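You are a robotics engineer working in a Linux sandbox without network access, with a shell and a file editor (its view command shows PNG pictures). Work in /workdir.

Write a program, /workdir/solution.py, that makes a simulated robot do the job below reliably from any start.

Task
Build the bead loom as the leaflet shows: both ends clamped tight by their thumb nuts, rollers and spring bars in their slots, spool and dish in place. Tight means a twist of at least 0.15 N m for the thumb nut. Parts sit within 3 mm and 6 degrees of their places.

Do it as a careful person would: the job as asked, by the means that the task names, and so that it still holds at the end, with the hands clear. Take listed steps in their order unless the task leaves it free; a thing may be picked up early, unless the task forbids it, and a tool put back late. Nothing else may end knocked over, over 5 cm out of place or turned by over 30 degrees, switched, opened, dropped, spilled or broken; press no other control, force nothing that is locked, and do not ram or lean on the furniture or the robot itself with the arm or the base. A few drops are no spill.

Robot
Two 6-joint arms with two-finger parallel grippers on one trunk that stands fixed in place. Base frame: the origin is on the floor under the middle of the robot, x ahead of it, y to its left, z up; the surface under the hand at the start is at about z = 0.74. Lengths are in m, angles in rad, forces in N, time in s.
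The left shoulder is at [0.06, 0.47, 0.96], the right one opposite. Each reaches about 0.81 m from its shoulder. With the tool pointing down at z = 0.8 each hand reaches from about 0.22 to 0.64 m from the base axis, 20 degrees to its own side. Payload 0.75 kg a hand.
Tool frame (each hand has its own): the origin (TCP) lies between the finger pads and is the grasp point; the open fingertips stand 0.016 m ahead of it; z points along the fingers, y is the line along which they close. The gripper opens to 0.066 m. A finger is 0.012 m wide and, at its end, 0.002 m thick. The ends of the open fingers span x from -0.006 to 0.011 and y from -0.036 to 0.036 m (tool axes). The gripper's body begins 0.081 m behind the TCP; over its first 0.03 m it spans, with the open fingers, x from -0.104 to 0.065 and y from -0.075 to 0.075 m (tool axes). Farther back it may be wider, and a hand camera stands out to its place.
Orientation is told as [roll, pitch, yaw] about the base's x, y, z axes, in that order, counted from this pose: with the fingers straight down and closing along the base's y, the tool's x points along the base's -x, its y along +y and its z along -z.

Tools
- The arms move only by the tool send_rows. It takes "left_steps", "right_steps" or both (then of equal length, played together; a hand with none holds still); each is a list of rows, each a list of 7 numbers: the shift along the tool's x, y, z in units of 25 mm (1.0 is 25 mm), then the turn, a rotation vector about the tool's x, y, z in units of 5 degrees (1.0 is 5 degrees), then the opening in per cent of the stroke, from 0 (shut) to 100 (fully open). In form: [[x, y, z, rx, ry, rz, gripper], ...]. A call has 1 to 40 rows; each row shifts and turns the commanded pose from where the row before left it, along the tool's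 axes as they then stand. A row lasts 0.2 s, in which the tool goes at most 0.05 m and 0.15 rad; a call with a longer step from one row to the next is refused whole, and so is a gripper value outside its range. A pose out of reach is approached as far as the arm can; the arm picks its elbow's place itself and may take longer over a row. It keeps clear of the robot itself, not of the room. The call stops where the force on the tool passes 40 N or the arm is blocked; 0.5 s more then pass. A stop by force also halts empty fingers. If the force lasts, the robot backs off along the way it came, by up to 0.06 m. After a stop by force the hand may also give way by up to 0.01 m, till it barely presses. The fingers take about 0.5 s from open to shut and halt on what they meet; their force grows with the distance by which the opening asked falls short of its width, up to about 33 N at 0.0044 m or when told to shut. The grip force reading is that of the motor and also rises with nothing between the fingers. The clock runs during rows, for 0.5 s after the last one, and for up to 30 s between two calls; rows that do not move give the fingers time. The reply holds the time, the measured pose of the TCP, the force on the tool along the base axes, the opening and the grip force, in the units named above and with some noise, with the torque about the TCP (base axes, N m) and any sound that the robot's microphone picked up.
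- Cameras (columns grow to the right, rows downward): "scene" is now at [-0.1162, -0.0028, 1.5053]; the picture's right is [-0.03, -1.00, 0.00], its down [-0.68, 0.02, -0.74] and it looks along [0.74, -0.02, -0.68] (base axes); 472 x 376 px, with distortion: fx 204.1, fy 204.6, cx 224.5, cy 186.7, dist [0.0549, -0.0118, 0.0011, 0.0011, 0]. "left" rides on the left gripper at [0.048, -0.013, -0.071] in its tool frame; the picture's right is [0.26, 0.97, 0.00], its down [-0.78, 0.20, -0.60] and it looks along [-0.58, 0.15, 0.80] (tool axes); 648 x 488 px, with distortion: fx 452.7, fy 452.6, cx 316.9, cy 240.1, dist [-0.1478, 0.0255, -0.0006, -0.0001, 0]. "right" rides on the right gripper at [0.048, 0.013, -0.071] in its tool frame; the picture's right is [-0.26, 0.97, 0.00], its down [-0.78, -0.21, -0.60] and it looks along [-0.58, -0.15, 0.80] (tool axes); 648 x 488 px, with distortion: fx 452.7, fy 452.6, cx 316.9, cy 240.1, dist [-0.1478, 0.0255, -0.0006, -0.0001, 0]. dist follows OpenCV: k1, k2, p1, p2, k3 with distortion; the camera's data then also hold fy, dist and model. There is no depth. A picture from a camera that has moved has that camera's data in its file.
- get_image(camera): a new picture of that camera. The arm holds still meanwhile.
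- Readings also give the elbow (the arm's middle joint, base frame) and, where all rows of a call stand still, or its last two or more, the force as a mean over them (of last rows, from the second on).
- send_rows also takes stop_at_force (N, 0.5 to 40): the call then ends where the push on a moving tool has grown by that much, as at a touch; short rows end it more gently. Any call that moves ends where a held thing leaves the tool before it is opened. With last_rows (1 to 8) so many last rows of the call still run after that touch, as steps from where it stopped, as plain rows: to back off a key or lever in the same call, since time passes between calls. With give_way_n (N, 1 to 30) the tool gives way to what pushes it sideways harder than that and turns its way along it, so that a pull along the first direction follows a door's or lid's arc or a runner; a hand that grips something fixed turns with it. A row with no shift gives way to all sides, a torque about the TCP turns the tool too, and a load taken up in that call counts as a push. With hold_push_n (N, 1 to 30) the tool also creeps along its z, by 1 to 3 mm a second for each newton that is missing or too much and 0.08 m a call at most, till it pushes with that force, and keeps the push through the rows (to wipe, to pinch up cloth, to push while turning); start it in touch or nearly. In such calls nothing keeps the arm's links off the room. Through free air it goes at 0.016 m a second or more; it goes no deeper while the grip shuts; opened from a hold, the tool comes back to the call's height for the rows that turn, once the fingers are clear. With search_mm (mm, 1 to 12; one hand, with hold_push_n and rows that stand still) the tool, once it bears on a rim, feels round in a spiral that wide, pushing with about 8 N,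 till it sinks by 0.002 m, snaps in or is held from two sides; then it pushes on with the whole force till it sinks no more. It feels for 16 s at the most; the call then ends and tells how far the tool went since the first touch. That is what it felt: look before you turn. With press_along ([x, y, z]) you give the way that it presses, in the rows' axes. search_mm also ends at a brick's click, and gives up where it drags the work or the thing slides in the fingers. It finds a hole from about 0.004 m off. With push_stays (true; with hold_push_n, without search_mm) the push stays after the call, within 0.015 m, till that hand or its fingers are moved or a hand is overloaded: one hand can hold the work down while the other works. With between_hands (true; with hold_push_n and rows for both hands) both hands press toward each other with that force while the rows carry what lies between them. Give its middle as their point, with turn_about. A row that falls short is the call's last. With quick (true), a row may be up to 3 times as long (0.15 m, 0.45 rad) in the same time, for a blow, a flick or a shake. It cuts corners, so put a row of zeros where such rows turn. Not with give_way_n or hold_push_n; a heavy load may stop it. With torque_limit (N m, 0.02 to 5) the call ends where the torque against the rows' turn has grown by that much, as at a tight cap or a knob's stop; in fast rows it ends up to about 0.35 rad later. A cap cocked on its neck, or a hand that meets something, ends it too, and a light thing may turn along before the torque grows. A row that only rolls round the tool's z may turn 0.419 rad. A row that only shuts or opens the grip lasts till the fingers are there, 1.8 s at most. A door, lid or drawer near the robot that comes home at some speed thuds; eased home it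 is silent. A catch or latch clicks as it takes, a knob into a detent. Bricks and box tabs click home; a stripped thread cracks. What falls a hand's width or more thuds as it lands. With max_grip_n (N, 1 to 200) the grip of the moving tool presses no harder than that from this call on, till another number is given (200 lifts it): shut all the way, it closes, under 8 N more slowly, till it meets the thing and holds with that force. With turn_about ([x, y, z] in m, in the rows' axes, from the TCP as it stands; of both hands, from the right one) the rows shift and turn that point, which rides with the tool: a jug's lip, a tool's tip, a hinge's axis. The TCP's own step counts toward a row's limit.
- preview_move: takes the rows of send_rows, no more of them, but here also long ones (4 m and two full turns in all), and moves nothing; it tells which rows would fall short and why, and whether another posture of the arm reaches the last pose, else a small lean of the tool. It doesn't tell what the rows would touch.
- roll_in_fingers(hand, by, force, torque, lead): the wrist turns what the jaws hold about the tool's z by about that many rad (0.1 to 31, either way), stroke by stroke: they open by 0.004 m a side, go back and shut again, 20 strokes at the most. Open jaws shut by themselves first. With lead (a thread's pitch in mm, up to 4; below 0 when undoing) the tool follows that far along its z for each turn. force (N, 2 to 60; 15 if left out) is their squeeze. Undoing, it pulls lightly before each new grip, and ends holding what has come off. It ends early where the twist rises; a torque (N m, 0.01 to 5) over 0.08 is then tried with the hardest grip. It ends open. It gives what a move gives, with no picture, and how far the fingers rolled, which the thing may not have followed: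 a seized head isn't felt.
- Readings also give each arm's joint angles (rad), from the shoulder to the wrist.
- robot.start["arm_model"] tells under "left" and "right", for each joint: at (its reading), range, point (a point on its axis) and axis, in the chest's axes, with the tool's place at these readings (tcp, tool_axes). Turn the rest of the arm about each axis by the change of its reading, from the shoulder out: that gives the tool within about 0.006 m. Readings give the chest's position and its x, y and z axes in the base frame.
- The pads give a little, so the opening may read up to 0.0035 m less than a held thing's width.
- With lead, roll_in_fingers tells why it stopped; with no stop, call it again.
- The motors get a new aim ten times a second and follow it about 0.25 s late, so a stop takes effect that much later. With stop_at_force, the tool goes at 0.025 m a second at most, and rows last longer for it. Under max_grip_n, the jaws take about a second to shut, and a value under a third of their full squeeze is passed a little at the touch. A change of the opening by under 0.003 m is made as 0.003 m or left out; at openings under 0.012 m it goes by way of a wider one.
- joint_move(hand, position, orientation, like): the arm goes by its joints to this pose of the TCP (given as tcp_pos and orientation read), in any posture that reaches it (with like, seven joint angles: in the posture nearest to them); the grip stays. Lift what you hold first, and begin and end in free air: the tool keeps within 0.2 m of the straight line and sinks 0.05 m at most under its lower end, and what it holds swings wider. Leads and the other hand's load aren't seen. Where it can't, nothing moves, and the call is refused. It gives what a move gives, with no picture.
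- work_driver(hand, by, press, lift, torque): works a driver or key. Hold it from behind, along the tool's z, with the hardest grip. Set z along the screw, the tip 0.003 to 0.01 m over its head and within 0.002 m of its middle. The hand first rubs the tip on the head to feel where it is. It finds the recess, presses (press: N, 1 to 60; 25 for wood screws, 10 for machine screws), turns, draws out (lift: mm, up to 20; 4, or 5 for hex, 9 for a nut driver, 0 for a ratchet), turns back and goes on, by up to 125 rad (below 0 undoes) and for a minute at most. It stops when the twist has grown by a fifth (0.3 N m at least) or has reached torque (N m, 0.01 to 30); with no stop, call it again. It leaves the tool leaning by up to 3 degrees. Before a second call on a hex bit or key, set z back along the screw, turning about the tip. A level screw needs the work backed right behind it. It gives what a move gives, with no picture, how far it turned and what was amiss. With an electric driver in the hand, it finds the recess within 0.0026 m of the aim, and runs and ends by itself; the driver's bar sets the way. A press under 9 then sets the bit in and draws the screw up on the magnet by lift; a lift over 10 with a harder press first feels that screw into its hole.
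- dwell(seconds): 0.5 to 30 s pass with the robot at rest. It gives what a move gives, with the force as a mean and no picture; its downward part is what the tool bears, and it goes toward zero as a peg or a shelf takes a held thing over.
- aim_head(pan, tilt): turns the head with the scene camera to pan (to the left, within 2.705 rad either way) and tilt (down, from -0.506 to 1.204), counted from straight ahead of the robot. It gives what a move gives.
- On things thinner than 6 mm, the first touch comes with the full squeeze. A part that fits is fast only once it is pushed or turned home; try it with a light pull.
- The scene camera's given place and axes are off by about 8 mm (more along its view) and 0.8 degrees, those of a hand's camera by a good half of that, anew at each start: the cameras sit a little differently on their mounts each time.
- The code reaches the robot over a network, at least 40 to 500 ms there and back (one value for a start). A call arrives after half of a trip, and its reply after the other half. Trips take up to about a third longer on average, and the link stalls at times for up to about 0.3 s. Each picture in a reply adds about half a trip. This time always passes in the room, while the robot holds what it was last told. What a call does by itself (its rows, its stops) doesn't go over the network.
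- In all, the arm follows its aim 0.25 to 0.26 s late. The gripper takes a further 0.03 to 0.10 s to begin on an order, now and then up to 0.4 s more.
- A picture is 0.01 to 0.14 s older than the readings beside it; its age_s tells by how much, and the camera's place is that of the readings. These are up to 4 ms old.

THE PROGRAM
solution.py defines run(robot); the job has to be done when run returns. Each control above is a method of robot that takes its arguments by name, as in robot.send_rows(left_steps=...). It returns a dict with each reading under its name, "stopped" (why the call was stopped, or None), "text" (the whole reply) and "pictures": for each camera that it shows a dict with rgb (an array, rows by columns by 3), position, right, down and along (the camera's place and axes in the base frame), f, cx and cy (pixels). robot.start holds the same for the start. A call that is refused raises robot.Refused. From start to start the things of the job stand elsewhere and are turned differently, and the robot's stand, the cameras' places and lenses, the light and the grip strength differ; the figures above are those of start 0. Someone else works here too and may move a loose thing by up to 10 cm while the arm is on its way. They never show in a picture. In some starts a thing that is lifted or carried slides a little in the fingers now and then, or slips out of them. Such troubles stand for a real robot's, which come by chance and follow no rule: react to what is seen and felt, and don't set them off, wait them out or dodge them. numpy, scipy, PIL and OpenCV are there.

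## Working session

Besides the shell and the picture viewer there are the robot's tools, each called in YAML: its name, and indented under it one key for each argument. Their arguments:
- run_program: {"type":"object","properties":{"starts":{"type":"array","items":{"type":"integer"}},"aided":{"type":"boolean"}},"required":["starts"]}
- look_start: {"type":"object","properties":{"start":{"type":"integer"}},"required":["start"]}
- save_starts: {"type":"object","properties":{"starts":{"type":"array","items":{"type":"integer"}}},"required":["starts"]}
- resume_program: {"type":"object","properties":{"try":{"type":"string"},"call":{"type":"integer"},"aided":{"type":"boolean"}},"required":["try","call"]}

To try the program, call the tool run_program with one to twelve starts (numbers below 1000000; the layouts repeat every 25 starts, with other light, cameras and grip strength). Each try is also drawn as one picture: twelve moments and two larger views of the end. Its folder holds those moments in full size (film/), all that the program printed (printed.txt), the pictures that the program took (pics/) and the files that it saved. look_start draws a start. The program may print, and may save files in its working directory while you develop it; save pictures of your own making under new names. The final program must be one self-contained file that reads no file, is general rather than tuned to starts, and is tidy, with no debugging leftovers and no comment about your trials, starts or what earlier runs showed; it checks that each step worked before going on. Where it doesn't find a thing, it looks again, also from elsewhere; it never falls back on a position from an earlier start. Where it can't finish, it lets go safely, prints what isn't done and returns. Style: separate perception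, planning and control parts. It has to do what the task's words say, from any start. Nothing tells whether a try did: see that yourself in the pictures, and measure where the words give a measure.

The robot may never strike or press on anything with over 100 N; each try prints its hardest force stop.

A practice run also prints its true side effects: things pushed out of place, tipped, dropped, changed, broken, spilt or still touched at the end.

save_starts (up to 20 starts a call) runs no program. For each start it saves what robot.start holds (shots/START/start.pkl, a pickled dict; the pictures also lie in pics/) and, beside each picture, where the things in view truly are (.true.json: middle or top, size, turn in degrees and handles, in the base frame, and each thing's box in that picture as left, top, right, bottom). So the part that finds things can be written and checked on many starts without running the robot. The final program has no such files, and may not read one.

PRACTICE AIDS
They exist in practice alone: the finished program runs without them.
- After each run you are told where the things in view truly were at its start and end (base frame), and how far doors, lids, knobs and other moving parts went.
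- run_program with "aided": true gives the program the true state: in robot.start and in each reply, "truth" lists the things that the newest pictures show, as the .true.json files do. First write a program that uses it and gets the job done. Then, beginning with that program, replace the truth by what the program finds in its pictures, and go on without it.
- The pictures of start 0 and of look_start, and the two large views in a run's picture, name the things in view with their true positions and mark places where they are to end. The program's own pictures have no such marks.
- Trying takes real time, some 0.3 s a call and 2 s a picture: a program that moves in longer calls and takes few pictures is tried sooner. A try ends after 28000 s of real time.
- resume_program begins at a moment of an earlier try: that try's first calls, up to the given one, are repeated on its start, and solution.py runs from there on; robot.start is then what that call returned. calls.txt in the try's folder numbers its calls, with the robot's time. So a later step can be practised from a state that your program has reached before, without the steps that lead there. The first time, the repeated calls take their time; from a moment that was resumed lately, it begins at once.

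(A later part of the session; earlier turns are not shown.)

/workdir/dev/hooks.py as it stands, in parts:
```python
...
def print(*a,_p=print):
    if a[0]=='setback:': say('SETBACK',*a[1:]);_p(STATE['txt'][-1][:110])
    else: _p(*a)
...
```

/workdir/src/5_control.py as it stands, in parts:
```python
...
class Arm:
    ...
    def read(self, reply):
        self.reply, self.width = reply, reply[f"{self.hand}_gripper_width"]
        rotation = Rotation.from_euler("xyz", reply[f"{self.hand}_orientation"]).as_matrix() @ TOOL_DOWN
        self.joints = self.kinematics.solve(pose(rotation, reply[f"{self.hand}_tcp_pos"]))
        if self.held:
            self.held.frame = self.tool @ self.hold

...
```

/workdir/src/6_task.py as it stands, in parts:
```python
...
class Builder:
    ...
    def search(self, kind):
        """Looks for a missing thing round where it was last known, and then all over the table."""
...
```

```bash
cd /workdir/dev; cat show.py | head -60; cat ck.py; sed -n 263,372p ../src/3_perception.py
```

```text
"""show.py TRY [picture numbers]: overlays of the fits"""
from lib import *
def getview(d,no,e=None):
    calls=[int(l.split()[0]) for l in open(d+'/calls.txt') if 'get_image' in l];fs=[f for f in sorted(glob.glob(f'{d}/pics/*.png'),key=lambda f:int(f.split('/')[-1].split('_')[0])) if '/000_' not in f]
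    f=fs[calls.index(no)-len(calls)];p=json.load(open(f[:-4]+'.json'));p['rgb']=cv2.imread(f)[...,::-1].copy();v=View(p)
    if e: v.hand=e['hand'];v.joints=e['joints'];v.tool=e['tool'];v.camera=e['camera'];v.gripper=fingers(e['width']);v.tint=e['tint'];v.clear=v.covered&~v.silhouette(v.gripper,v.tool,4)
    return v
def fitter_of(v,e): return Fitter(v,SHAPES[e['kind']],[(SHAPES[k],T) for k,T in e['blockers']],e['held'])
def guess_of(e): return Guess(e['guess'],e['spread'][:3],e['spread'][3:],e['axes'][:3,:3])
def loadrun(t):
    d=glob.glob(f'/workdir/runs/{t}*')[0];return d,pickle.load(open(d+'/log.pkl','rb'))[0]
if __name__=='__main__':
    d,L=loadrun(sys.argv[1]);F=[e for e in L if e['tag']=='fit'];args=sys.argv[2:];sc=1
    if args and args[0].startswith('x'): sc=float(args.pop(0)[1:])
    nos=list(map(int,args)) or sorted({e['no'] for e in F});ims=[];lab=[]
    for no in nos:
        E=[e for e in F if e['no']==no];v=getview(d,no,E[0] if E else None);im=np.uint8(np.clip(cv2.resize(v.image,None,fx=sc,fy=sc,interpolation=cv2.INTER_CUBIC),0,255))
        for e in sorted(E,key=lambda e:e['merit']):
            if e['merit']>.4 or e['merit']==max(x['merit'] for x in E if x['kind']==e['kind']):
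                v.camera=e['camera'];drawfit(v,SHAPES[e['kind']],e['frame'],im,sc,(0,255,0) if e['merit']>GOOD[e['kind']] else (255,0,0),fitter_of(v,e))
        ims.append(im);lab.append(no)
    n=len(ims);cols=1 if n==1 else 2 if n<=4 else 3 if n<=9 else 4 if n<=16 else 5
    montage(ims,cols,labels=lab,scale=min(1,2100/(cols*ims[0].shape[1])))
from show import *
import io,zlib
def loadck(t,n):
    d=glob.glob(f'/workdir/runs/{t}*')[0];data=pickle.load(open(d+'/log.pkl','rb'))[1][n]
    u=pickle.Unpickler(io.BytesIO(zlib.decompress(data)))
    u.persistent_load=lambda k:None if k=='robot' or k.startswith('view:') else globals()[k[6:]] if k.startswith('class:') else SHAPES[k]
    return u.load()
            most = np.r_[[0.04 * self.shape.radius + MM] * 3, [3 * DEG] * 3]
            jolt = guess.axes @ (np.minimum(guess.spread, most) * self.chance.normal(size=6))
            again = self.refine(nudge(best.frame, jolt), guess, reaches[-7:])
            best = max(best, again, key=lambda match: match.merit)
        return best


def find_mount(view, told):
    """The camera's place on the gripper, from the outline of the open fingers; None if unclear."""
    view.camera = told
    fitter, guess = Fitter(view, fingers(FULL_OPENING)), Guess(np.eye(4), 6 * MM, 0.4 * DEG)
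    for _ in range(30):
        match = fitter.refine(shift(*fitter.chance.normal(0, 4 * MM, 3)), guess, (30, 20, 12, 8, 5, 3, 2))
        if match.edges > 0.9:
            return inverse(match.frame) @ told
    return None


class Calibration:
    """Where one arm's tool and camera truly are, given what its motors read."""

    # Joint offsets, shift and tilt of the shoulder, shift and turn of the camera.
    SPREAD = np.r_[[1.1 * DEG] * 3, [3 * DEG] * 3, [4 * MM] * 3, [0.15 * DEG] * 2, [0.3 * MM] * 3, [0.2 * DEG] * 3]

    def __init__(self, hand, mount):
        self.kinematics = Kinematics(hand)
        self.first_mount = mount
        self.assume(np.zeros(len(self.SPREAD)))

    def assume(self, scaled):
        self.scaled, values = scaled, scaled * self.SPREAD
        self.offsets, shoulder = values[:6], shift(*self.kinematics.shoulder)
        self.base = nudge(shoulder, np.r_[values[6:11], 0]) @ inverse(shoulder)
        self.mount = nudge(self.first_mount, values[11:])

    def remount(self, mount):
        self.first_mount = mount
        self.assume(self.scaled)

    def tool(self, joints):
        return self.base @ self.kinematics.forward(joints + self.offsets)

    def joints(self, tools):
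        return self.kinematics.solve(inverse(self.base) @ tools) - self.offsets


class Sighting:
    """A free fit of a thing that lay level at a known height; equal keys mean it lay unmoved."""

    def __init__(self, view, match, key, height):
        self.hand, self.joints, self.key, self.height = view.hand, view.joints, key, height
        self.frame, self.seen = match.frame, inverse(view.camera) @ match.frame
        lever = np.eye(6)
        lever[:3, 3:] = np.cross(np.eye(3), match.frame[:3, 3] - view.camera[:3, 3]).T
        wobble = lever @ np.diag(np.square([0.2 * MM] * 3 + [0.07 * DEG] * 3)) @ lever.T
        self.weight = np.linalg.cholesky(np.linalg.inv(np.linalg.inv(match.information) + wobble)).T


def calibrate(calibrations, sightings):
    """Adjusts the calibrations till the sightings agree; returns the sightings' misfits."""
    keys = {sighting.key: sighting.frame for sighting in sightings}
    count = len(Calibration.SPREAD)

    def misfits(values):
        for index, hand in enumerate(HANDS):
            calibrations[hand].assume(values[count * index:][:count].copy())
        places = dict(zip(keys, values[2 * count:].reshape(-1, 3) * [MM, MM, DEG]))
        errors = [values[:2 * count]]
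        for sighting in sightings:
            arm, (x, y, yaw) = calibrations[sighting.hand], places[sighting.key]
            error = sighting.weight @ offset(level(x, y, sighting.height, yaw),
                                             arm.tool(sighting.joints) @ arm.mount @ sighting.seen)
            errors.append(error / (1 + error @ error / 40) ** 0.35)
        return np.concatenate(errors)

    start = [calibrations[hand].scaled for hand in HANDS]
    start += [np.r_[frame[:2, 3] / MM, yaw_of(frame) / DEG] for frame in keys.values()]
    solution = least_squares(misfits, np.concatenate(start), method="lm")
    return np.linalg.norm(misfits(solution.x)[2 * count:].reshape(-1, 6), axis=1)


def blobs(view, mask, height, least_area):
    """The middles, on a level plane, of the patches of a mask that cover at least that area."""
    mask = cv2.morphologyEx(mask.astype(np.uint8), cv2.MORPH_OPEN, np.ones((3, 3), np.uint8))
    _, labels, stats, _ = cv2.connectedComponentsWithStats(mask)
    found = []
    for label in np.flatnonzero(stats[1:, cv2.CC_STAT_AREA] > 40) + 1:
        places = view.ground(np.argwhere(labels == label)[:, ::-1], height)
        ranges = np.linalg.norm(places - view.camera[:3, 3], axis=1)
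        near = (ranges < 0.6) & (np.abs(places[:, 1]) < 0.62) & (places[:, 0] > 0.12)
        places, areas = places[near], (ranges[near] / view.focal) ** 2
        if areas.sum() > least_area:
            found.append((areas.sum(), np.average(places, 0, areas)))
    return [middle for _, middle in sorted(found, key=lambda blob: -blob[0])]


class Clutter:
    """A map of where things that are larger than the parts, and not of the job, stand on the table."""

    CELL, ORIGIN, CELLS = 0.01, np.array([0.1, -0.7]), (100, 140)

    def __init__(self):
        grid = np.indices(self.CELLS).transpose(1, 2, 0) * self.CELL + self.ORIGIN
        self.points = np.dstack([grid, np.full(self.CELLS, TABLE)])
        self.distances = 0.66 - grid[..., 0]

    def learn(self, views, things):
        bare, covered = np.zeros(self.CELLS, bool), np.zeros(self.CELLS, bool)
        for view in views:
            unexplained = view.clear.copy()
```

```bash
cd /workdir/dev; grep -n "SETBACK" ../runs/035_*/log.txt | cut -c1-170 | sed 's/..\/runs\///'
```

```text
035_start104/log.txt:356:249 537s SETBACK the fingers slid off the nut
035_start104/log.txt:868:527 1175s SETBACK no posture for the next move
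035_start104/log.txt:888:533 1189s SETBACK no posture for the next move
035_start107/log.txt:314:231 484s SETBACK the left arm was stopped: stopped in row 24 (left hand): the held thing left the tool; the commanded pose is now the mea
035_start107/log.txt:496:376 828s SETBACK the left arm was stopped: stopped in row 36 (left hand): the held thing left the tool; the commanded pose is now the mea
035_start109/log.txt:752:526 1235s SETBACK the left arm was stopped: stopped in row 35 (left hand): the held thing left the tool; the commanded pose is now the me
035_start109/log.txt:781:548 1286s SETBACK the left arm was stopped: stopped in row 36 (left hand): the held thing left the tool; the commanded pose is now the me
035_start109/log.txt:834:590 1361s SETBACK the left arm was stopped: stopped in row 37 (left hand): the held thing left the tool; the commanded pose is now the me
035_start110/log.txt:235:167 255s SETBACK the right arm was stopped: stopped in row 4 (right hand): the held thing left the tool; the commanded pose is now the me
035_start112/log.txt:101:58 133s SETBACK the left arm was stopped: stopped in row 4 (left hand): the force on the tool passed its limit at 58 N (the readings are 
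035_start112/log.txt:454:337 737s SETBACK the nut isn't seen between the fingers
035_start114/log.txt:409:304 764s SETBACK the right arm was stopped: stopped in row 1 (right hand): the held thing left the tool; the commanded pose is now the me
035_start114/log.txt:435:323 795s SETBACK the right arm was stopped: stopped in row 1 (right hand): the held thing left the tool; the commanded pose is now the me
035_start114/log.txt:460:344 823s SETBACK the right arm was stopped: stopped in row 1 (right hand): the held thing left the tool; the commanded pose is now the me
035_start114/log.txt:486:363 853s SETBACK the right arm was stopped: stopped in row 1 (right hand): the held thing left the tool; the commanded pose is now the me
035_start114/log.txt:513:383 882s SETBACK the right arm was stopped: stopped in row 1 (right hand): the held thing left the tool; the commanded pose is now the me
035_start116/log.txt:163:111 217s SETBACK the right arm was stopped: stopped in row 6 (right hand): the held thing left the tool; the commanded pose is now the me
035_start116/log.txt:252:135 297s SETBACK the right arm was stopped: stopped in row 5 (right hand): the held thing left the tool; the commanded pose is now the me
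035_start116/log.txt:363:178 413s SETBACK the left arm was stopped: stopped in row 1 (left hand): the force on the tool passed its limit at 40 N (the readings are
035_start116/log.txt:375:184 420s SETBACK no room to grip the end
035_start117/log.txt:250:180 291s SETBACK the right arm was stopped: stopped in row 4 (right hand): the held thing left the tool; the commanded pose is now the me
035_start117/log.txt:349:202 339s SETBACK no room to put the nut down
035_start117/log.txt:632:419 908s SETBACK the nut isn't seen between the fingers
035_start117/log.txt:648:431 920s SETBACK the nut isn't seen between the fingers
035_start117/log.txt:664:443 933s SETBACK the nut isn't seen between the fingers
035_start117/log.txt:680:455 946s SETBACK the nut isn't seen between the fingers
035_start117/log.txt:696:467 958s SETBACK the nut isn't seen between the fingers
```

```bash
cd /workdir/dev; awk '$1>=280 && $1<=330' ../runs/035_start114/log.txt | cut -c1-230; echo; awk '$1>=380 && $1<=410' ../runs/035_start114/log.txt | cut -c1-160
```

```text
280 713s   fit 280 loom01  m0.72 e0.78 p0.95 s0.17 [-0.79  0.83  0.09  0.29 -0.01 -0.27]
280 713s   fit 280 nut held m0.80 e0.80 p0.93 s1.00 [ 0.47 -0.05 -3.3   0.26  0.68  0.  ]
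281 722s   ratchet (1, 15, 0.0327) twist 0.19 w24.9 22.3 [329.49   8.04 791.57]
282 723s   grip 37.7 -> 37.8 0.0 [327.06   9.24 791.58]
283 723s   fit 283 loom01  m0.72 e0.78 p0.96 s0.16 [-0.4   0.22  0.09  0.31 -0.01 -0.05]
283 723s   fit 283 nut held m0.78 e0.78 p0.94 s1.00 [ 0.28 -0.1  -3.18  0.23  0.76  0.  ]
284 732s   ratchet (1, 15, 0.0327) twist 0.18 w24.9 21.9 [329.19   8.14 791.46]
285 733s   grip 37.7 -> 37.8 0.1 [327.26  10.14 790.99]
286 735s   go r [326.71   9.66 846.64] err [-1.71 -0.26 -4.72 -0.06  0.23 -2.53] F [0.8, 0.3, -4.6] w37.8
287 736s joint_move {'hand': 'right'} stopped: None 
288 738s   go r [367.95 -28.45 974.19] err [ 3.41 -0.83 -1.56 -0.16 -0.27 -0.2 ] F [9.4, 11.1, 1.1] w65.8
289 738s   fit 289 loom01  m0.81 e0.81 p0.89 s0.66 [-0.76  0.59  0.03  0.11 -0.12 -0.19]
289 738s CHECKPOINT
289 738s SLIDE_BOARD right end[289.1  -3.9 759.8]  
289 738s TAKE right end[289.1  -3.9 759.8] 
290 745s   go r [252.56 -12.68 909.02] err [-1.95 -1.31  0.19 -0.04  0.23  0.18] F [5.4, 12.1, -0.3] w65.8
291 745s   fit 291 end  m0.72 e0.72 p0.97 s0.90 [ 0.25 -0.29  0.76  0.12  0.01 -0.2 ]
292 747s   go r [279.96  -7.83 862.9 ] err [-1.31 -0.61 -0.84 -0.19 -0.1   0.01] F [-4.6, -9.3, 0.8] w65.8
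293 749s   go r [279.91  -6.42 847.64] err [-1.36  0.81  0.9   0.22 -0.06  0.12] F [0.1, 2.1, 3.0] w65.8
294 750s   go r [281.11  -7.16 806.44] err [-0.17  0.07  0.45 -0.02  0.09  0.04] F [1.1, 1.1, 3.1] w65.8
295 751s   go r [282.6   -8.44 799.62] err [ 1.33 -1.21 -1.37 -0.35  0.03 -0.3 ] F [-0.4, -0.2, 3.1] w65.8
296 752s   go r [281.58  -7.64 799.43] err [ 0.31 -0.41 -1.55 -0.23  0.01  0.04] F [4.6, 8.2, -3.6] w65.8
297 754s   grip 0.0 -> 57.4 21.5 [281.59  -7.84 799.53]
298 755s   go r [283.36 -10.17 799.49] err [-0.47 -1.85 -0.05 -0.1   0.55 -3.08] F [2.1, 6.0, -0.4] w57.4
299 757s   go r [289.4  -11.94 799.68] err [ 3.33 -3.15  0.14 -0.24  0.23 -3.8 ] F [-5.3, -12.7, 3.6] w57.4
300 758s   go r [291.61 -10.74 799.78] err [ 3.3  -1.47  0.23 -0.23  0.29 -3.27] F [-7.5, -14.9, 5.0] w58.2
301 759s   go r [293.87  -9.01 799.65] err [ 3.34  0.73  0.1   0.4  -0.39 -1.36] F [-0.9, -1.2, 5.6] w59.6
302 760s   go r [294.19  -9.02 799.45] err [ 1.41  1.19 -0.11  0.52 -0.16 -1.97] F [1.4, 0.4, 2.9] w59.9
303 762s   go r [295.23 -10.82 799.58] err [ 0.22 -0.14  0.02 -0.09  0.25  0.05] F [-3.0, -6.2, 0.2] w57.7
304 764s send_rows {} stopped: stopped in row 1 (right hand): the held thing left the tool; the commanded pose is now the measured one ["right joints allow a turn about the tool's z of: [2.793, -3.142]", 'stopped in row 1 (right h
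304 764s SETBACK the right arm was stopped: stopped in row 1 (right hand): the held thing left the tool; the commanded pose is now the measured one
304 764s RECOVER
306 766s   grip 19.8 -> 19.6 0.0 [289.82  -4.42 800.27]
307 768s   go r [288.05  -7.03 871.22] err [-1.77 -2.62  1.22 -0.08  0.17  0.64] F [0.3, 0.1, -5.3] w19.6
308 770s joint_move {'hand': 'right'} stopped: None 
308 770s CHECKPOINT
308 770s SLIDE_BOARD right end[289.3  -4.2 760. ]  
308 770s TAKE right end[289.3  -4.2 760. ] 
309 776s   go r [254.93 -10.26 907.14] err [ 0.12  1.29 -1.9  -0.01 -0.13  0.44] F [4.9, 10.8, -2.0] w66.1
310 776s   fit 310 end  m0.08 e0.08 p0.65 s0.83 [-1.21 -0.82  0.09 -0.03 -0.04  1.66]
310 776s   fit 310 loom01  m0.26 e0.26 p0.76 s0.92 [ 1.42 -3.71  0.12 -0.14 -0.06  4.02]
310 776s   fit 310 loom01  m0.76 e0.76 p0.85 s0.97 [  3.51 -11.37   0.1    0.22  -0.02   8.7 ]
310 776s   fit 310 loom01  m0.77 e0.77 p0.86 s0.95 [-0.   -0.03  0.11  0.18 -0.   -0.  ]
311 780s   go r [267.43 -41.94 908.37] err [ 1.07  0.21 -0.64  0.17 -0.07 -0.34] F [5.0, 9.9, -0.7] w66.1
312 780s   fit 312 end  m0.72 e0.72 p0.98 s0.85 [ 0.14 -0.31  0.63  0.07  0.01 -0.25]
313 782s   go r [292.73 -36.52 861.61] err [ 0.73 -2.4  -1.97 -0.22  0.27 -0.01] F [-4.4, -7.5, 0.6] w66.1
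314 784s   go r [293.16 -34.78 846.94] err [ 1.16 -0.67  0.35 -0.2   0.02 -0.12] F [1.7, 1.7, 3.6] w66.1
315 785s   go r [292.42 -33.81 805.67] err [ 0.42  0.3  -0.18 -0.19  0.04 -0.09] F [1.0, 0.6, 3.3] w66.1
316 786s   go r [292.21 -34.11 801.27] err [ 0.21  0.01  0.42 -0.19  0.04 -0.09] F [1.3, 2.0, 3.7] w66.1
317 788s   grip 0.0 -> 57.4 21.6 [292.52 -34.61 800.87]
318 789s   go r [293.22 -33.81 800.62] err [-0.74 -1.08 -0.27 -0.53  0.26 -2.97] F [-6.5, -13.2, 1.2] w57.4
319 790s   go r [294.81 -32.39 800.56] err [-0.6  -1.55 -0.34 -0.07  0.02 -3.08] F [-3.3, -8.1, 0.1] w57.7
320 791s   go r [298.32 -29.58 800.58] err [ 1.46 -0.62 -0.34  0.21  0.06 -2.68] F [-7.3, -14.0, 1.5] w58.5
321 792s   go r [300.51 -27.07 800.78] err [ 2.2   0.01 -0.16  0.23  0.05 -1.59] F [-5.9, -11.0, -0.5] w59.4
322 793s   go r [301.8  -25.76 800.69] err [ 2.04 -0.55 -0.26  0.34 -0.1  -1.01] F [-4.2, -10.2, -2.4] w59.9
323 795s send_rows {} stopped: stopped in row 1 (right hand): the held thing left the tool; the commanded pose is now the measured one ["right joints allow a turn about the tool's z of: [2.793, -3.142]", 'stopped in row 1 (right h
323 795s SETBACK the right arm was stopped: stopped in row 1 (right hand): the held thing left the tool; the commanded pose is now the measured one
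323 795s RECOVER
325 797s   grip 20.6 -> 20.2 0.0 [291.74 -15.35 802.91]
326 799s   go r [291.85 -15.25 871.79] err [ 0.11  0.1   1.79  0.14 -0.11  2.02] F [0.6, 0.8, -4.0] w20.2
327 800s joint_move {'hand': 'right'} stopped: None 
327 800s CHECKPOINT
327 800s SLIDE_BOARD right end[299.5 -29.9 759.8]  
327 800s TAKE right end[299.5 -29.9 759.8] 
328 805s   go r [266.92 -41.64 908.16] err [ 0.47  0.62 -0.76  0.02 -0.03  0.14] F [4.0, 10.2, -2.0] w66.1
329 805s   fit 329 end  m0.77 e0.77 p0.96 s0.92 [ 6.12 -6.38  0.7   0.04  0.03  4.75]
330 807s   go r [298.43 -41.73 864.12] err [-0.07 -0.63  0.48  0.08  0.07 -0.18] F [-4.4, -8.2, 1.1] w66.1

380 878s   go r [302.36 -42.62 799.25] err [ 3.59 -1.11 -1.15  0.19  0.04 -2.38] F [-4.8, -12.8, -0.8] w58.5
381 879s   go r [302.32 -38.   799.65] err [ 1.98 -0.45 -0.79  0.1   0.01 -1.62] F [-5.0, -11.0, -2.9] w59.1
382 880s   go r [301.77 -33.48 800.76] err [-0.13  0.1   0.28  0.05 -0.06 -0.56] F [-3.3, -11.1, -2.5] w59.6
383 882s send_rows {} stopped: stopped in row 1 (right hand): the held thing left the tool; the commanded pose is now the measured one ["right joints allow a tu
383 882s SETBACK the right arm was stopped: stopped in row 1 (right hand): the held thing left the tool; the commanded pose is now the measured one
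383 882s RECOVER
385 884s   grip 19.5 -> 19.6 0.1 [289.03 -17.26 804.37]
386 886s   go r [287.54 -18.87 871.35] err [-1.49 -1.61  1.35  0.29 -0.05  1.05] F [0.6, 0.7, -4.3] w19.6
387 887s joint_move {'hand': 'right'} stopped: None 
387 887s CHECKPOINT
387 887s CARRY_OUT right nut[ 556.  -176.5  739.4]->nut[428.3  52.7 769.5] cost 1.0 lean 20
387 887s TAKE right nut[ 556.  -176.5  739.4] 
388 890s   go r [ 526.4  -195.97  804.52] err [ 0.78 -3.44  0.08 -0.1  -0.02 -0.14] F [1.5, 0.1, 2.9] w66.1
389 890s   fit 389 nut  m0.90 e0.90 p0.77 s1.00 [-0.3   0.83 -0.94 -0.28  0.9  -0.01]
390 893s   go r [ 543.52 -181.05  787.89] err [-2.25  0.35 -3.02  0.05  0.47 -0.13] F [-8.6, -5.0, 2.0] w38.1
391 894s   go r [ 549.47 -177.67  773.31] err [-1.34  0.82 -1.62  0.08  0.22 -0.16] F [-7.0, -4.1, 3.0] w38.1
392 895s   go r [ 553.24 -176.52  768.22] err [ 0.14  0.64  0.58 -0.19 -0.08  0.34] F [-6.9, -4.7, 2.9] w38.1
393 896s   go r [ 553.84 -176.1   763.1 ] err [-0.75  0.2   0.17 -0.31  0.12  0.23] F [-7.7, -5.3, 3.5] w38.1
394 897s   grip 0.0 -> 24.9 21.8 [ 554.44 -175.9   762.91]
394 897s LIFT right nut[ 555.7 -175.7  739.1]
395 899s   go r [ 554.51 -176.16  790.68] err [ 0.07 -0.26 -2.24 -0.08  0.22 -0.17] F [2.6, 0.8, -5.7] w24.9
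395 899s BRING right nut[428.3  52.7 769.5]
396 904s   go r [427.8   54.72 848.98] err [ 0.24  2.87  2.94  0.59 -0.4  -0.04] F [-0.8, -1.4, 3.5] w24.9
397 904s   fit 397 nut held m0.82 e0.82 p0.85 s0.94 [-0.13  0.45  0.04 -0.39  0.45  0.15]
397 904s   fit 397 loom01  m0.09 e0.21 p0.20 s0.18 [  9.23 -10.36   0.29  -0.35  -0.38   5.08]
397 904s   fit 397 loom01  m0.48 e0.50 p0.92 s0.18 [-3.58 14.89  1.29 -0.45  0.32  5.41]
397 904s   fit 397 loom01  m0.66 e0.69 p0.87 s0.19 [3.79 3.81 0.43 0.23 0.02 0.03]
398 910s   go r [423.5   73.44 834.26] err [-0.37 -1.07 -2.38 -0.27  0.26  0.01] F [-10.2, -14.7, 0.1] w24.9
399 911s   go r [424.84  75.46 820.1 ] err [0.97 0.95 1.46 0.17 0.08 0.06] F [1.5, 1.8, 2.5] w24.9
400 911s   fit 400 nut held m0.83 e0.83 p0.88 s0.94 [-0.08  0.05  0.08 -0.12 -0.13  0.05]
400 911s INSERT right nut[424.5  75.9 770.1] 
401 912s   go r [424.82  74.49 812.68] err [0.98 0.01 0.99 0.01 0.02 0.09] F [3.0, 1.8, 2.9] w24.9
402 914s   go r [423.89  74.01 802.68] err [ 0.05 -0.47 -1.01 -0.08  0.09  0.09] F [2.0, 2.6, 2.9] w24.9
403 915s   go r [423.77  74.31 799.18] err [-0.06 -0.16  2.69 -0.08  0.09  0.1 ] F [-1.9, -3.0, 7.8] w24.9
403 915s RELEASE right nut[424.4  75.7 775.3]
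405 918s   grip 37.7 -> 37.8 0.1 [423.56  74.42 799.09]
406 919s   go r [414.17  62.21 827.24] err [-2.1  -2.64 -4.32 -0.38  0.35 -0.43] F [10.4, 16.0, -3.6] w37.8
406 919s CONFIRM right nut[424.5  75.9 770.1]
407 920s   go r [386.46  32.2  858.46] err [ 0.37  0.88 -2.55  0.21 -0.3  -0.02] F [7.9, 12.3, -1.6] w65.8
408 920s   fit 408 loom01  m0.76 e0.76 p0.93 s0.43 [-0.46 -0.16  0.51  0.24 -0.03 -0.17]
408 920s   fit 408 nut  m0.69 e0.69 p0.75 s1.00 [-0.99 -0.85  4.23  1.54 -1.41 -0.01]
408 920s CHECKPOINT
408 920s TIGHTEN nut[424.2  75.6 770.2]
409 925s   go r [ 321.1  -379.14 1002.97] err [ 1.1   0.86  2.97  0.04 -0.43  0.11] F [5.8, 3.0, 0.9] w65.8
410 930s   go l [429.22  96.29 864.73] err [ 1.49 -1.51  0.79 -0.11  0.11 -0.03] F [-8.6, 9.1, 0.9] w66.1
```

```bash
cd /workdir/dev; awk '$1>=222 && $1<=234' ../runs/035_start107/log.txt | cut -c1-200; echo;  awk '$1>=516 && $1<=550' ../runs/035_start109/log.txt | cut -c1-170
```

```text
222 457s   ratchet (1, 15, 0.0327) twist 0.14 w24.8 25.9 [362.53  28.12 792.49]
223 458s   grip 37.7 -> 37.8 0.0 [362.21  28.35 792.96]
224 458s   fit 224 loom01  m0.73 e0.75 p0.97 s0.21 [ 0.29 -0.74  0.69  0.11 -0.02  0.01]
224 458s   fit 224 nut held m0.76 e0.76 p0.93 s1.00 [ 0.39 -0.04 -2.81 -0.31  0.98  0.  ]
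225 467s   ratchet (1, 15, 0.0327) twist 0.16 w25.0 25.8 [363.3   28.15 791.15]
226 468s   grip 37.7 -> 37.9 0.0 [363.    27.62 791.39]
227 468s   fit 227 loom01  m0.68 e0.70 p0.98 s0.20 [-0.   -0.31  0.69  0.11 -0.04 -0.46]
227 468s   fit 227 nut held m0.72 e0.72 p0.93 s1.00 [ 0.3  -0.05 -2.72 -0.26  1.08  0.  ]
228 476s   ratchet (1, 15, 0.0327) twist 0.07 w25.0 26.0 [363.77  30.38 788.5 ]
229 477s   grip 37.7 -> 37.9 0.0 [362.99  28.51 789.38]
230 477s   fit 230 loom01  m0.67 e0.70 p0.98 s0.19 [-0.47  1.59  0.83  0.15  0.   -0.73]
230 477s   fit 230 nut held m0.77 e0.77 p0.93 s1.00 [ 0.53 -0.05 -2.91 -0.35  0.72  0.  ]
231 484s send_rows {'max_grip_n': 28, 'turn_about': [0.0032, 0.0, 0.0]} stopped: stopped in row 24 (left hand): the held thing left the tool; the commanded pose is now the measured one ["left joints a
231 484s SETBACK the left arm was stopped: stopped in row 24 (left hand): the held thing left the tool; the commanded pose is now the measured one
231 484s RECOVER
233 486s   grip 10.0 -> 9.9 0.0 [351.03  24.4  788.82]
234 488s   go l [349.22  23.95 865.05] err [-1.8  -0.46 -4.95  0.25  0.07  0.29] F [0.5, -0.1, -5.5] w9.9

516 1196s   fit 516 loom01  m0.65 e0.66 p0.87 s0.23 [-0.16 -0.19  0.73  0.01 -0.06  0.04]
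516 1196s   fit 516 nut held m0.75 e0.75 p0.91 s1.00 [-0.12  0.67 -3.03 -0.54  0.75 -0.  ]
517 1205s   ratchet (1, 15, 0.0327) twist 0.17 w25.0 23.1 [490.47  96.96 790.19]
518 1206s   grip 37.7 -> 37.9 0.1 [489.37  95.17 791.09]
519 1206s   fit 519 loom01  m0.69 e0.70 p0.85 s0.22 [-0.02  0.43  0.55 -0.02 -0.08  0.3 ]
519 1206s   fit 519 nut held m0.81 e0.81 p0.90 s1.00 [-0.6   0.54 -2.57 -0.81  1.12 -0.  ]
520 1215s   ratchet (1, 15, 0.0327) twist 0.17 w25.0 22.9 [489.75  98.28 789.75]
521 1216s   grip 37.7 -> 37.9 0.0 [489.88  95.99 792.18]
522 1216s   fit 522 loom01  m0.66 e0.66 p0.86 s0.23 [ 0.4   0.45  0.53  0.01 -0.07  0.29]
522 1216s   fit 522 nut held m0.72 e0.72 p0.91 s1.00 [-0.18  0.68 -3.17 -0.53  0.82 -0.  ]
523 1225s   ratchet (1, 15, 0.0327) twist 0.24 w25.0 23.2 [490.29 100.54 789.62]
524 1226s   grip 37.7 -> 37.9 0.0 [488.42  97.14 791.17]
525 1226s   fit 525 loom01  m0.67 e0.67 p0.86 s0.23 [-0.16  1.16  0.6   0.01 -0.06  0.45]
525 1226s   fit 525 nut held m0.75 e0.75 p0.91 s1.00 [-0.06  0.79 -3.32 -0.36  0.81 -0.  ]
526 1235s send_rows {'max_grip_n': 28, 'turn_about': [0.0032, 0.0, 0.0]} stopped: stopped in row 35 (left hand): the held thing left the tool; the commanded pose is now t
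526 1235s SETBACK the left arm was stopped: stopped in row 35 (left hand): the held thing left the tool; the commanded pose is now the measured one
526 1235s RECOVER
528 1237s   grip 10.0 -> 10.0 0.0 [484.21  96.08 792.42]
529 1239s   go l [484.27  96.42 866.55] err [ 0.06  0.34 -3.45  0.26  0.28  0.03] F [0.8, -1.3, -4.1] w10.0
530 1240s joint_move {'hand': 'left'} stopped: None 
530 1240s CHECKPOINT
530 1240s TIGHTEN nut[486.6 100.6 769.6]
531 1241s   go l [477.12  78.45 858.67] err [ 0.18 -1.17 -1.58 -0.06  0.04  0.08] F [-2.8, 3.6, 1.4] w66.0
532 1241s   fit 532 loom01  m0.76 e0.76 p0.88 s0.44 [12.9   2.72  0.76 -0.08  0.02 -3.15]
533 1243s   go l [504.71 104.74 824.74] err [ 0.48  2.47  0.13 -0.01 -0.06  0.38] F [-0.5, 0.8, 1.9] w37.9
534 1244s   go l [505.12 101.69 808.65] err [ 0.89 -0.58  1.04 -0.09 -0.23 -0.26] F [1.6, -0.6, 2.7] w37.9
535 1245s   go l [505.07 101.48 797.99] err [ 0.84 -0.79  0.8  -0.13 -0.15 -0.21] F [1.4, -0.6, 2.2] w37.9
536 1246s   go l [504.68 102.08 792.98] err [ 0.46 -0.19  0.79 -0.11 -0.16 -0.13] F [1.5, 0.7, 2.9] w37.9
537 1247s   grip 37.7 -> 37.9 0.2 [504.59 102.08 792.68]
538 1247s   fit 538 loom01  m0.62 e0.62 p0.84 s0.32 [-0.37  0.02  0.4  -0.12  0.1  -0.04]
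538 1247s   fit 538 nut held m0.80 e0.80 p0.92 s1.00 [-0.37  0.54 -2.57 -1.06  0.68  0.  ]
539 1256s   ratchet (1, 15, 0.0327) twist 0.13 w25.0 23.0 [503.35 101.69 791.43]
540 1258s   grip 37.7 -> 37.9 0.1 [503.58 101.23 791.23]
541 1258s   fit 541 loom01  m0.68 e0.68 p0.88 s0.23 [-0.1  -0.05  0.63  0.02 -0.1  -0.06]
541 1258s   fit 541 nut held m0.71 e0.71 p0.90 s1.00 [-0.33  0.59 -2.76 -0.73  0.75 -0.  ]
542 1266s   ratchet (1, 15, 0.0327) twist 0.21 w24.8 22.7 [502.48 102.01 791.36]
543 1268s   grip 37.7 -> 37.6 0.1 [503.03 102.76 791.24]
544 1268s   fit 544 loom01  m0.67 e0.67 p0.89 s0.23 [ 0.17  0.01  0.53  0.   -0.08  0.03]
544 1268s   fit 544 nut held m0.74 e0.74 p0.91 s1.00 [-0.32  0.66 -2.93 -0.49  0.9  -0.  ]
545 1276s   ratchet (1, 15, 0.0327) twist 0.17 w24.9 23.0 [501.91 103.93 790.76]
546 1278s   grip 37.7 -> 37.9 0.2 [501.33 102.85 790.85]
547 1278s   fit 547 loom01  m0.68 e0.68 p0.86 s0.23 [-0.73  0.51  0.59 -0.01 -0.05  0.39]
547 1278s   fit 547 nut held m0.71 e0.71 p0.90 s1.00 [-0.22  0.61 -3.03 -0.6   0.94 -0.  ]
548 1286s send_rows {'max_grip_n': 28, 'turn_about': [0.0032, 0.0, 0.0]} stopped: stopped in row 36 (left hand): the held thing left the tool; the commanded pose is now t
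548 1286s SETBACK the left arm was stopped: stopped in row 36 (left hand): the held thing left the tool; the commanded pose is now the measured one
548 1286s RECOVER
550 1288s   grip 10.0 -> 10.0 0.0 [494.98  98.   790.16]
```

```bash
cd /workdir/dev; cat > /tmp/sl.py <<'E'
import glob,re
for f in sorted(glob.glob('/workdir/runs/03[345]_*/log.txt')):
    L=open(f).read().split('\n');out=[]
    for i,l in enumerate(L):
        if 'SLIDE_BOARD' in l:
            ws=[];z=None;on=False;F=0;end=''
            for m in L[i+1:]:
                if 'RELEASE' in m or 'SETBACK' in m: end='SLIP' if 'SETBACK' in m else '';break
                if on and ' go ' in m: ws.append(float(m.split('w')[-1]))
                if 'grip 0.0' in m: on=True;w0=float(m.split()[5]);F=m.split()[6];z=m.split()[-1]
            if ws: out.append('n%d +%.1f F%s z%s %s'%(len(ws),max(ws)-w0,F,z[:5],end))
    print(f.split('/')[-2],out)
E
python /tmp/sl.py
```

```text
033_start54 ['n16 +1.1 F22.9 z799.4 ', 'n6 +0.2 F23.0 z800.9 ']
033_start57 ['n21 +0.3 F32.6 z801.3 ', 'n11 +0.1 F33.2 z797.5 ']
033_start60 ['n13 +0.0 F31.6 z799.5 ', 'n5 +0.2 F31.8 z800.3 ', 'n5 +0.2 F32.0 z802.2 ']
033_start61 ['n14 +0.1 F27.2 z801.6 ', 'n6 +0.0 F27.7 z800.0 ', 'n9 +1.5 F27.1 z798.7 ']
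033_start62 ['n24 +1.0 F20.6 z801.4 ', 'n8 +0.3 F21.6 z799.4 ']
033_start64 ['n11 +0.3 F32.9 z800.1 ', 'n12 +1.6 F33.4 z] ']
033_start65 []
033_start66 ['n7 +0.8 F23.0 z798.7 ', 'n6 +0.6 F21.9 z799.6 ', 'n6 +0.3 F21.6 z800.7 ', 'n7 +0.3 F22.1 z801.1 ']
033_start67 ['n30 +0.2 F26.8 z800.3 ']
033_start68 ['n14 +0.0 F26.8 z801.7 ', 'n8 +0.5 F26.6 z] ', 'n9 +0.0 F26.2 z800.9 ']
034_start100 ['n10 +0.0 F33.2 z797.9 ', 'n6 +0.0 F32.6 z799.8 ']
034_start101 ['n17 +0.3 F32.7 z] ', 'n5 +0.1 F33.6 z800.8 ', 'n12 +0.7 F32.4 z798.6 ']
034_start102 ['n23 +0.7 F32.7 z801.6 ', 'n6 +0.0 F33.1 z800.7 ']
034_start103 ['n12 +0.0 F32.9 z800.5 ', 'n6 +0.0 F33.5 z780.4 ']
034_start105 ['n23 +0.3 F33.1 z797.9 ', 'n7 +1.2 F33.0 z801.1 ', 'n9 +0.3 F32.9 z] ']
034_start106 ['n23 +0.5 F33.0 z801.2 ', 'n6 +0.0 F33.2 z800.6 ', 'n5 +0.2 F33.0 z799.6 ', 'n9 +0.2 F33.0 z] ']
034_start108 []
034_start119 ['n27 +0.0 F30.6 z800.4 ']
034_start120 ['n8 +0.1 F33.1 z801.2 ', 'n6 +0.1 F33.5 z803.1 ']
034_start121 ['n19 +0.6 F29.6 z802.1 ', 'n5 +0.3 F29.2 z799.6 ', 'n5 +0.3 F29.1 z800.2 ', 'n5 +0.3 F29.2 z] ']
034_start122 ['n10 +0.4 F33.2 z800.0 ', 'n6 +0.0 F32.6 z800.0 ']
034_start123 ['n13 +0.0 F31.8 z803.2 ', 'n6 +0.0 F32.0 z] ', 'n8 +0.0 F32.0 z800.6 ']
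035_start104 ['n16 +2.2 F24.8 z798.9 ', 'n7 +0.6 F24.5 z801.6 ', 'n5 +0.0 F25.0 z799.6 ']
035_start107 ['n21 +0.3 F33.3 z801.0 ', 'n11 +0.2 F33.2 z803.0 ']
035_start109 ['n21 +1.6 F23.1 z799.5 ', 'n7 +0.9 F23.0 z801.5 ', 'n10 +2.1 F22.4 z800.0 ', 'n7 +1.2 F23.7 z799.9 ', 'n5 +0.8 F23.0 z800.0 ', 'n5 +0.7 F22.7 z801.2 ', 'n8 +0.5 F23.3 z] ']
035_start110 ['n13 +0.0 F22.7 z799.8 ']
035_start111 ['n14 +0.0 F30.8 z799.4 ', 'n10 +0.2 F31.2 z798.8 ']
035_start112 ['n24 +1.0 F27.6 z802.8 ', 'n12 +0.1 F27.3 z799.5 ']
035_start113 ['n15 +0.0 F30.2 z801.5 ']
035_start114 ['n11 +2.0 F21.7 z799.8 ', 'n5 +0.3 F22.0 z800.5 ', 'n6 +2.5 F21.5 z799.5 SLIP', 'n5 +2.5 F21.6 z800.8 SLIP', 'n9 +2.2 F21.7 z800.2 SLIP', 'n4 +1.7 F22.0 z800.1 SLIP', 'n6 +2.2 F21.9 z800.2 SLIP']
035_start115 []
035_start116 ['n11 +0.3 F33.1 z801.5 ']
035_start117 ['n30 +0.9 F20.4 z800.1 ']
035_start128 ['n12 +0.0 F32.8 z800.1 ', 'n8 +0.0 F33.4 z800.1 ']
```

```bash
cd /workdir/dev; awk '$1>=52 && $1<=64' ../runs/035_start112/log.txt | cut -c1-170; echo;  awk '$1>=170 && $1<=190' ../runs/035_start116/log.txt | cut -c1-170; cat > /tmp/ap.py <<'E'
import glob,re,numpy as np
R=[]
for f in sorted(glob.glob('/workdir/runs/03[345]_*/log.txt')):
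    L=open(f).read().split('\n')
    for i,l in enumerate(L):
        if ' TAKE ' in l:
            kind=l.split()[4].split('[')[0];seq=[]
            for m in L[i+1:]:
                if 'grip 0.0' in m or 'SETBACK' in m: break
                if ' fit ' in m: seq=[]
                if ' go ' in m:
                    e=np.array(re.search(r'err \[(.*?)\]',m)[1].split(),float);F=eval(re.search(r'F (\[.*?\])',m)[1]);z=float(re.search(r'go . \[(.*?)\]',m)[1].split()[2]);seq.append((z,e[2],F[2],m.split()[0]))
            for s in seq[1:]: R.append((s[1],s[2],kind,f.split('/')[-2],s[3]))
R.sort(reverse=True);print(len(R));[print(r) for r in R[:25]]
R.sort(key=lambda r:-r[1]);print();[print(r) for r in R[:15]]
E
python /tmp/ap.py
```

```text
52 119s   fit 52 end  m0.85 e0.85 p0.79 s1.00 [ 0.21 -0.38  0.03 -0.19 -0.02  0.02]
52 119s   cal [1.4 1.6 3.2 4.4 1.9 2.3 1.5 1.2 1.8 1.3 1.4 0.9 1.  1.3 1.3 1.2]
52 119s CHECKPOINT
52 119s CARRY_OUT left end[369.8 268.1 740. ]->end[414.3  77.9 760. ] cost 1.5 lean 0
52 119s TAKE left end[369.8 268.1 740. ] 
53 124s   go r [ 318.77 -380.06 1003.38] err [-1.23 -0.06  3.38  0.08 -0.18  0.12] F [1.7, 0.0, -5.0] w65.9
54 129s   go l [387.58 297.36 888.76] err [ 1.45  0.05  0.1   0.17 -0.25 -0.14] F [-5.0, 3.1, 0.0] w65.9
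55 129s   fit 55 end  m0.83 e0.83 p0.84 s0.99 [-3.75 -2.37  0.23 -0.25  0.01 -0.44]
56 131s   go l [333.77 247.96 845.58] err [-0.39 -0.13  1.55 -0.4   0.03  0.13] F [1.9, -0.5, 3.1] w65.9
57 132s   go l [332.77 248.99 826.65] err [-1.39  0.9  -0.38 -0.34 -0.04  0.2 ] F [1.2, -0.6, 3.3] w65.9
58 133s send_rows {} stopped: stopped in row 4 (left hand): the force on the tool passed its limit at 58 N (the readings are from after the stop); the commanded pose is n
58 133s SETBACK the left arm was stopped: stopped in row 4 (left hand): the force on the tool passed its limit at 58 N (the readings are from after the stop); the command
58 133s RECOVER
60 135s   grip 66.0 -> 65.9 0.0 [335.09 247.62 820.59]
61 136s   go l [336.44 247.95 873.72] err [ 1.35  0.33  3.72 -0.26 -0.41  0.11] F [0.2, 0.3, -5.7] w65.9
62 137s joint_move {'hand': 'left'} stopped: None 
62 137s CHECKPOINT
62 137s CARRY_OUT left end[366.  265.7 740.2]->end[414.3  77.9 760. ] cost 1.4 lean 0
62 137s TAKE left end[366.  265.7 740.2] 
63 139s   go l [382.38 295.21 889.21] err [-0.23  0.26  0.32 -0.18 -0.13  0.3 ] F [-5.3, 3.3, -0.5] w65.9
64 139s   fit 64 end  m0.03 e0.06 p0.24 s0.90 [-1.19  1.68 -0.01 -0.03  0.    0.38]
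64 139s   fit 64 end  m0.79 e0.79 p0.87 s1.00 [-51.08 -21.45   0.31  -0.32   0.04   6.42]
64 139s   fit 64 end  m0.79 e0.79 p0.87 s1.00 [-0.03  0.01  0.28 -0.29  0.04 -0.01]

170 401s   go r [ 319.28 -380.53 1001.38] err [-0.72 -0.53  1.38  0.11 -0.54  0.31] F [6.7, 2.9, 1.0] w65.9
171 405s   go l [261.28 149.05 885.83] err [ 1.83 -0.81  3.57 -0.31 -0.24  0.3 ] F [-3.4, 6.3, 0.2] w65.9
172 405s   fit 172 end  m0.88 e0.88 p0.74 s0.94 [ 0.18  0.73 -0.06 -0.23 -0.13  0.22]
173 406s   go l [280.34 145.58 845.68] err [ 0.46 -0.83  1.87 -0.39 -0.47  0.07] F [-4.6, 6.2, 1.4] w65.9
174 408s   go l [279.57 145.89 826.78] err [-0.31 -0.53 -0.03 -0.21  0.05  0.02] F [1.0, -1.4, 3.7] w65.9
175 410s   go l [280.64 146.94 766.17] err [ 0.76  0.53  2.23 -0.28 -0.    0.16] F [0.2, -1.0, 11.0] w65.9
176 411s   go l [280.74 146.95 766.17] err [ 0.86  0.53  7.23 -0.28 -0.    0.16] F [-1.8, 4.6, 26.1] w65.9
177 412s   go l [280.84 147.05 766.17] err [ 0.96  0.63  7.23 -0.28 -0.01  0.05] F [-2.9, 6.9, 34.1] w65.9
178 413s send_rows {} stopped: stopped in row 1 (left hand): the force on the tool passed its limit at 40 N (the readings are from after the stop); the commanded pose is 
178 413s SETBACK the left arm was stopped: stopped in row 1 (left hand): the force on the tool passed its limit at 40 N (the readings are from after the stop); the comman
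178 413s RECOVER
180 415s   grip 66.0 -> 65.9 0.0 [281.05 146.95 766.66]
181 418s   go l [282.68 146.39 872.86] err [ 1.63 -0.56  2.86 -0.49 -0.26  0.23] F [0.4, 0.9, -6.3] w65.9
182 419s joint_move {'hand': 'left'} stopped: None 
182 419s CHECKPOINT
182 419s CARRY_OUT left end[265.2 120.7 739.9]->end[423.5 146.8 760.4] cost 1.4 lean 0
182 419s TAKE left end[265.2 120.7 739.9] 
183 420s   go l [260.03 148.71 882.6 ] err [ 0.58 -1.98  0.41 -0.15 -0.31 -0.03] F [4.7, -6.8, -3.0] w65.9
184 420s   fit 184 end  m0.03 e0.07 p0.21 s0.95 [ 1.11 -0.51 -0.13 -0.    0.01 -3.17]
184 420s   fit 184 end  m0.77 e0.77 p0.81 s0.89 [-18.64  38.18  -0.36  -0.23  -0.18   0.46]
184 420s   fit 184 end  m0.77 e0.77 p0.81 s0.89 [ 0.    0.02 -0.33 -0.21 -0.18 -0.  ]
184 420s SETBACK no room to grip the end
184 420s RECOVER
186 423s   grip 66.0 -> 65.9 0.0 [259.41 149.8  882.17]
187 424s   go l [259.53 149.71 882.38] err [ 0.12 -0.09  0.22 -0.1   0.05 -0.  ] F [-1.2, 3.0, -1.5] w65.9
188 425s joint_move {'hand': 'left'} stopped: None 
188 425s CHECKPOINT
188 425s CARRY_OUT left end[246.5 158.9 739.7]->end[423.5 146.8 760.4] cost 1.6 lean 0
188 425s TAKE left end[246.5 158.9 739.7] 
189 432s   go l [251.38 129.06 881.24] err [-0.96 -0.19 -0.68 -0.07  0.13  0.05] F [-3.7, 6.7, -0.2] w65.9
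190 432s   fit 190 end  m0.87 e0.87 p0.74 s0.91 [-0.25 -0.51  0.05 -0.14  0.06  0.01]
1785
(np.float64(8.71), 2.8, 'dish', '034_start122', '452')
(np.float64(7.23), 34.1, 'end', '035_start116', '177')
(np.float64(7.23), 26.1, 'end', '035_start116', '176')
(np.float64(6.65), 2.2, 'bar', '035_start107', '460')
(np.float64(6.37), 2.2, 'roller', '033_start57', '368')
(np.float64(6.23), 3.0, 'bar', '035_start110', '474')
(np.float64(6.07), 2.4, 'nut', '034_start123', '162')
(np.float64(5.99), 2.6, 'bar', '034_start121', '480')
(np.float64(5.84), 3.8, 'roller', '035_start115', '324')
(np.float64(5.73), 1.7, 'bar', '035_start111', '403')
(np.float64(5.42), 4.3, 'bar', '035_start112', '508')
(np.float64(5.33), 2.0, 'dish', '034_start102', '484')
(np.float64(4.91), 6.1, 'bar', '035_start104', '569')
(np.float64(4.91), 3.1, 'dish', '035_start107', '533')
(np.float64(4.83), 6.2, 'bar', '035_start104', '570')
(np.float64(4.51), 2.2, 'dish', '034_start122', '455')
(np.float64(4.5), 3.7, 'nut', '034_start123', '159')
(np.float64(4.48), 3.3, 'nut', '035_start113', '144')
(np.float64(4.44), 8.5, 'bar', '035_start104', '571')
(np.float64(4.38), -3.4, 'bar', '034_start101', '445')
(np.float64(4.19), 1.0, 'nut', '034_start122', '174')
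(np.float64(4.15), 1.7, 'dish', '035_start107', '537')
(np.float64(4.14), 2.3, 'bar', '035_start109', '683')
(np.float64(4.1), 3.7, 'bar', '034_start121', '484')
(np.float64(4.08), 2.0, 'roller', '035_start115', '348')

(np.float64(7.23), 34.1, 'end', '035_start116', '177')
(np.float64(7.23), 26.1, 'end', '035_start116', '176')
(np.float64(2.23), 11.0, 'end', '035_start116', '175')
(np.float64(4.44), 8.5, 'bar', '035_start104', '571')
(np.float64(-2.25), 7.4, 'end', '034_start121', '62')
(np.float64(-2.02), 6.8, 'end', '035_start117', '152')
(np.float64(0.21), 6.5, 'nut', '035_start117', '349')
(np.float64(-1.72), 6.4, 'end', '034_start105', '145')
(np.float64(4.83), 6.2, 'bar', '035_start104', '570')
(np.float64(4.91), 6.1, 'bar', '035_start104', '569')
(np.float64(-0.6), 5.6, 'nut', '034_start108', '241')
(np.float64(-2.16), 5.6, 'end', '034_start121', '63')
(np.float64(-2.13), 5.4, 'end', '033_start61', '149')
(np.float64(-3.71), 5.3, 'bar', '035_start128', '398')
(np.float64(0.4), 5.1, 'nut', '035_start117', '348')
```

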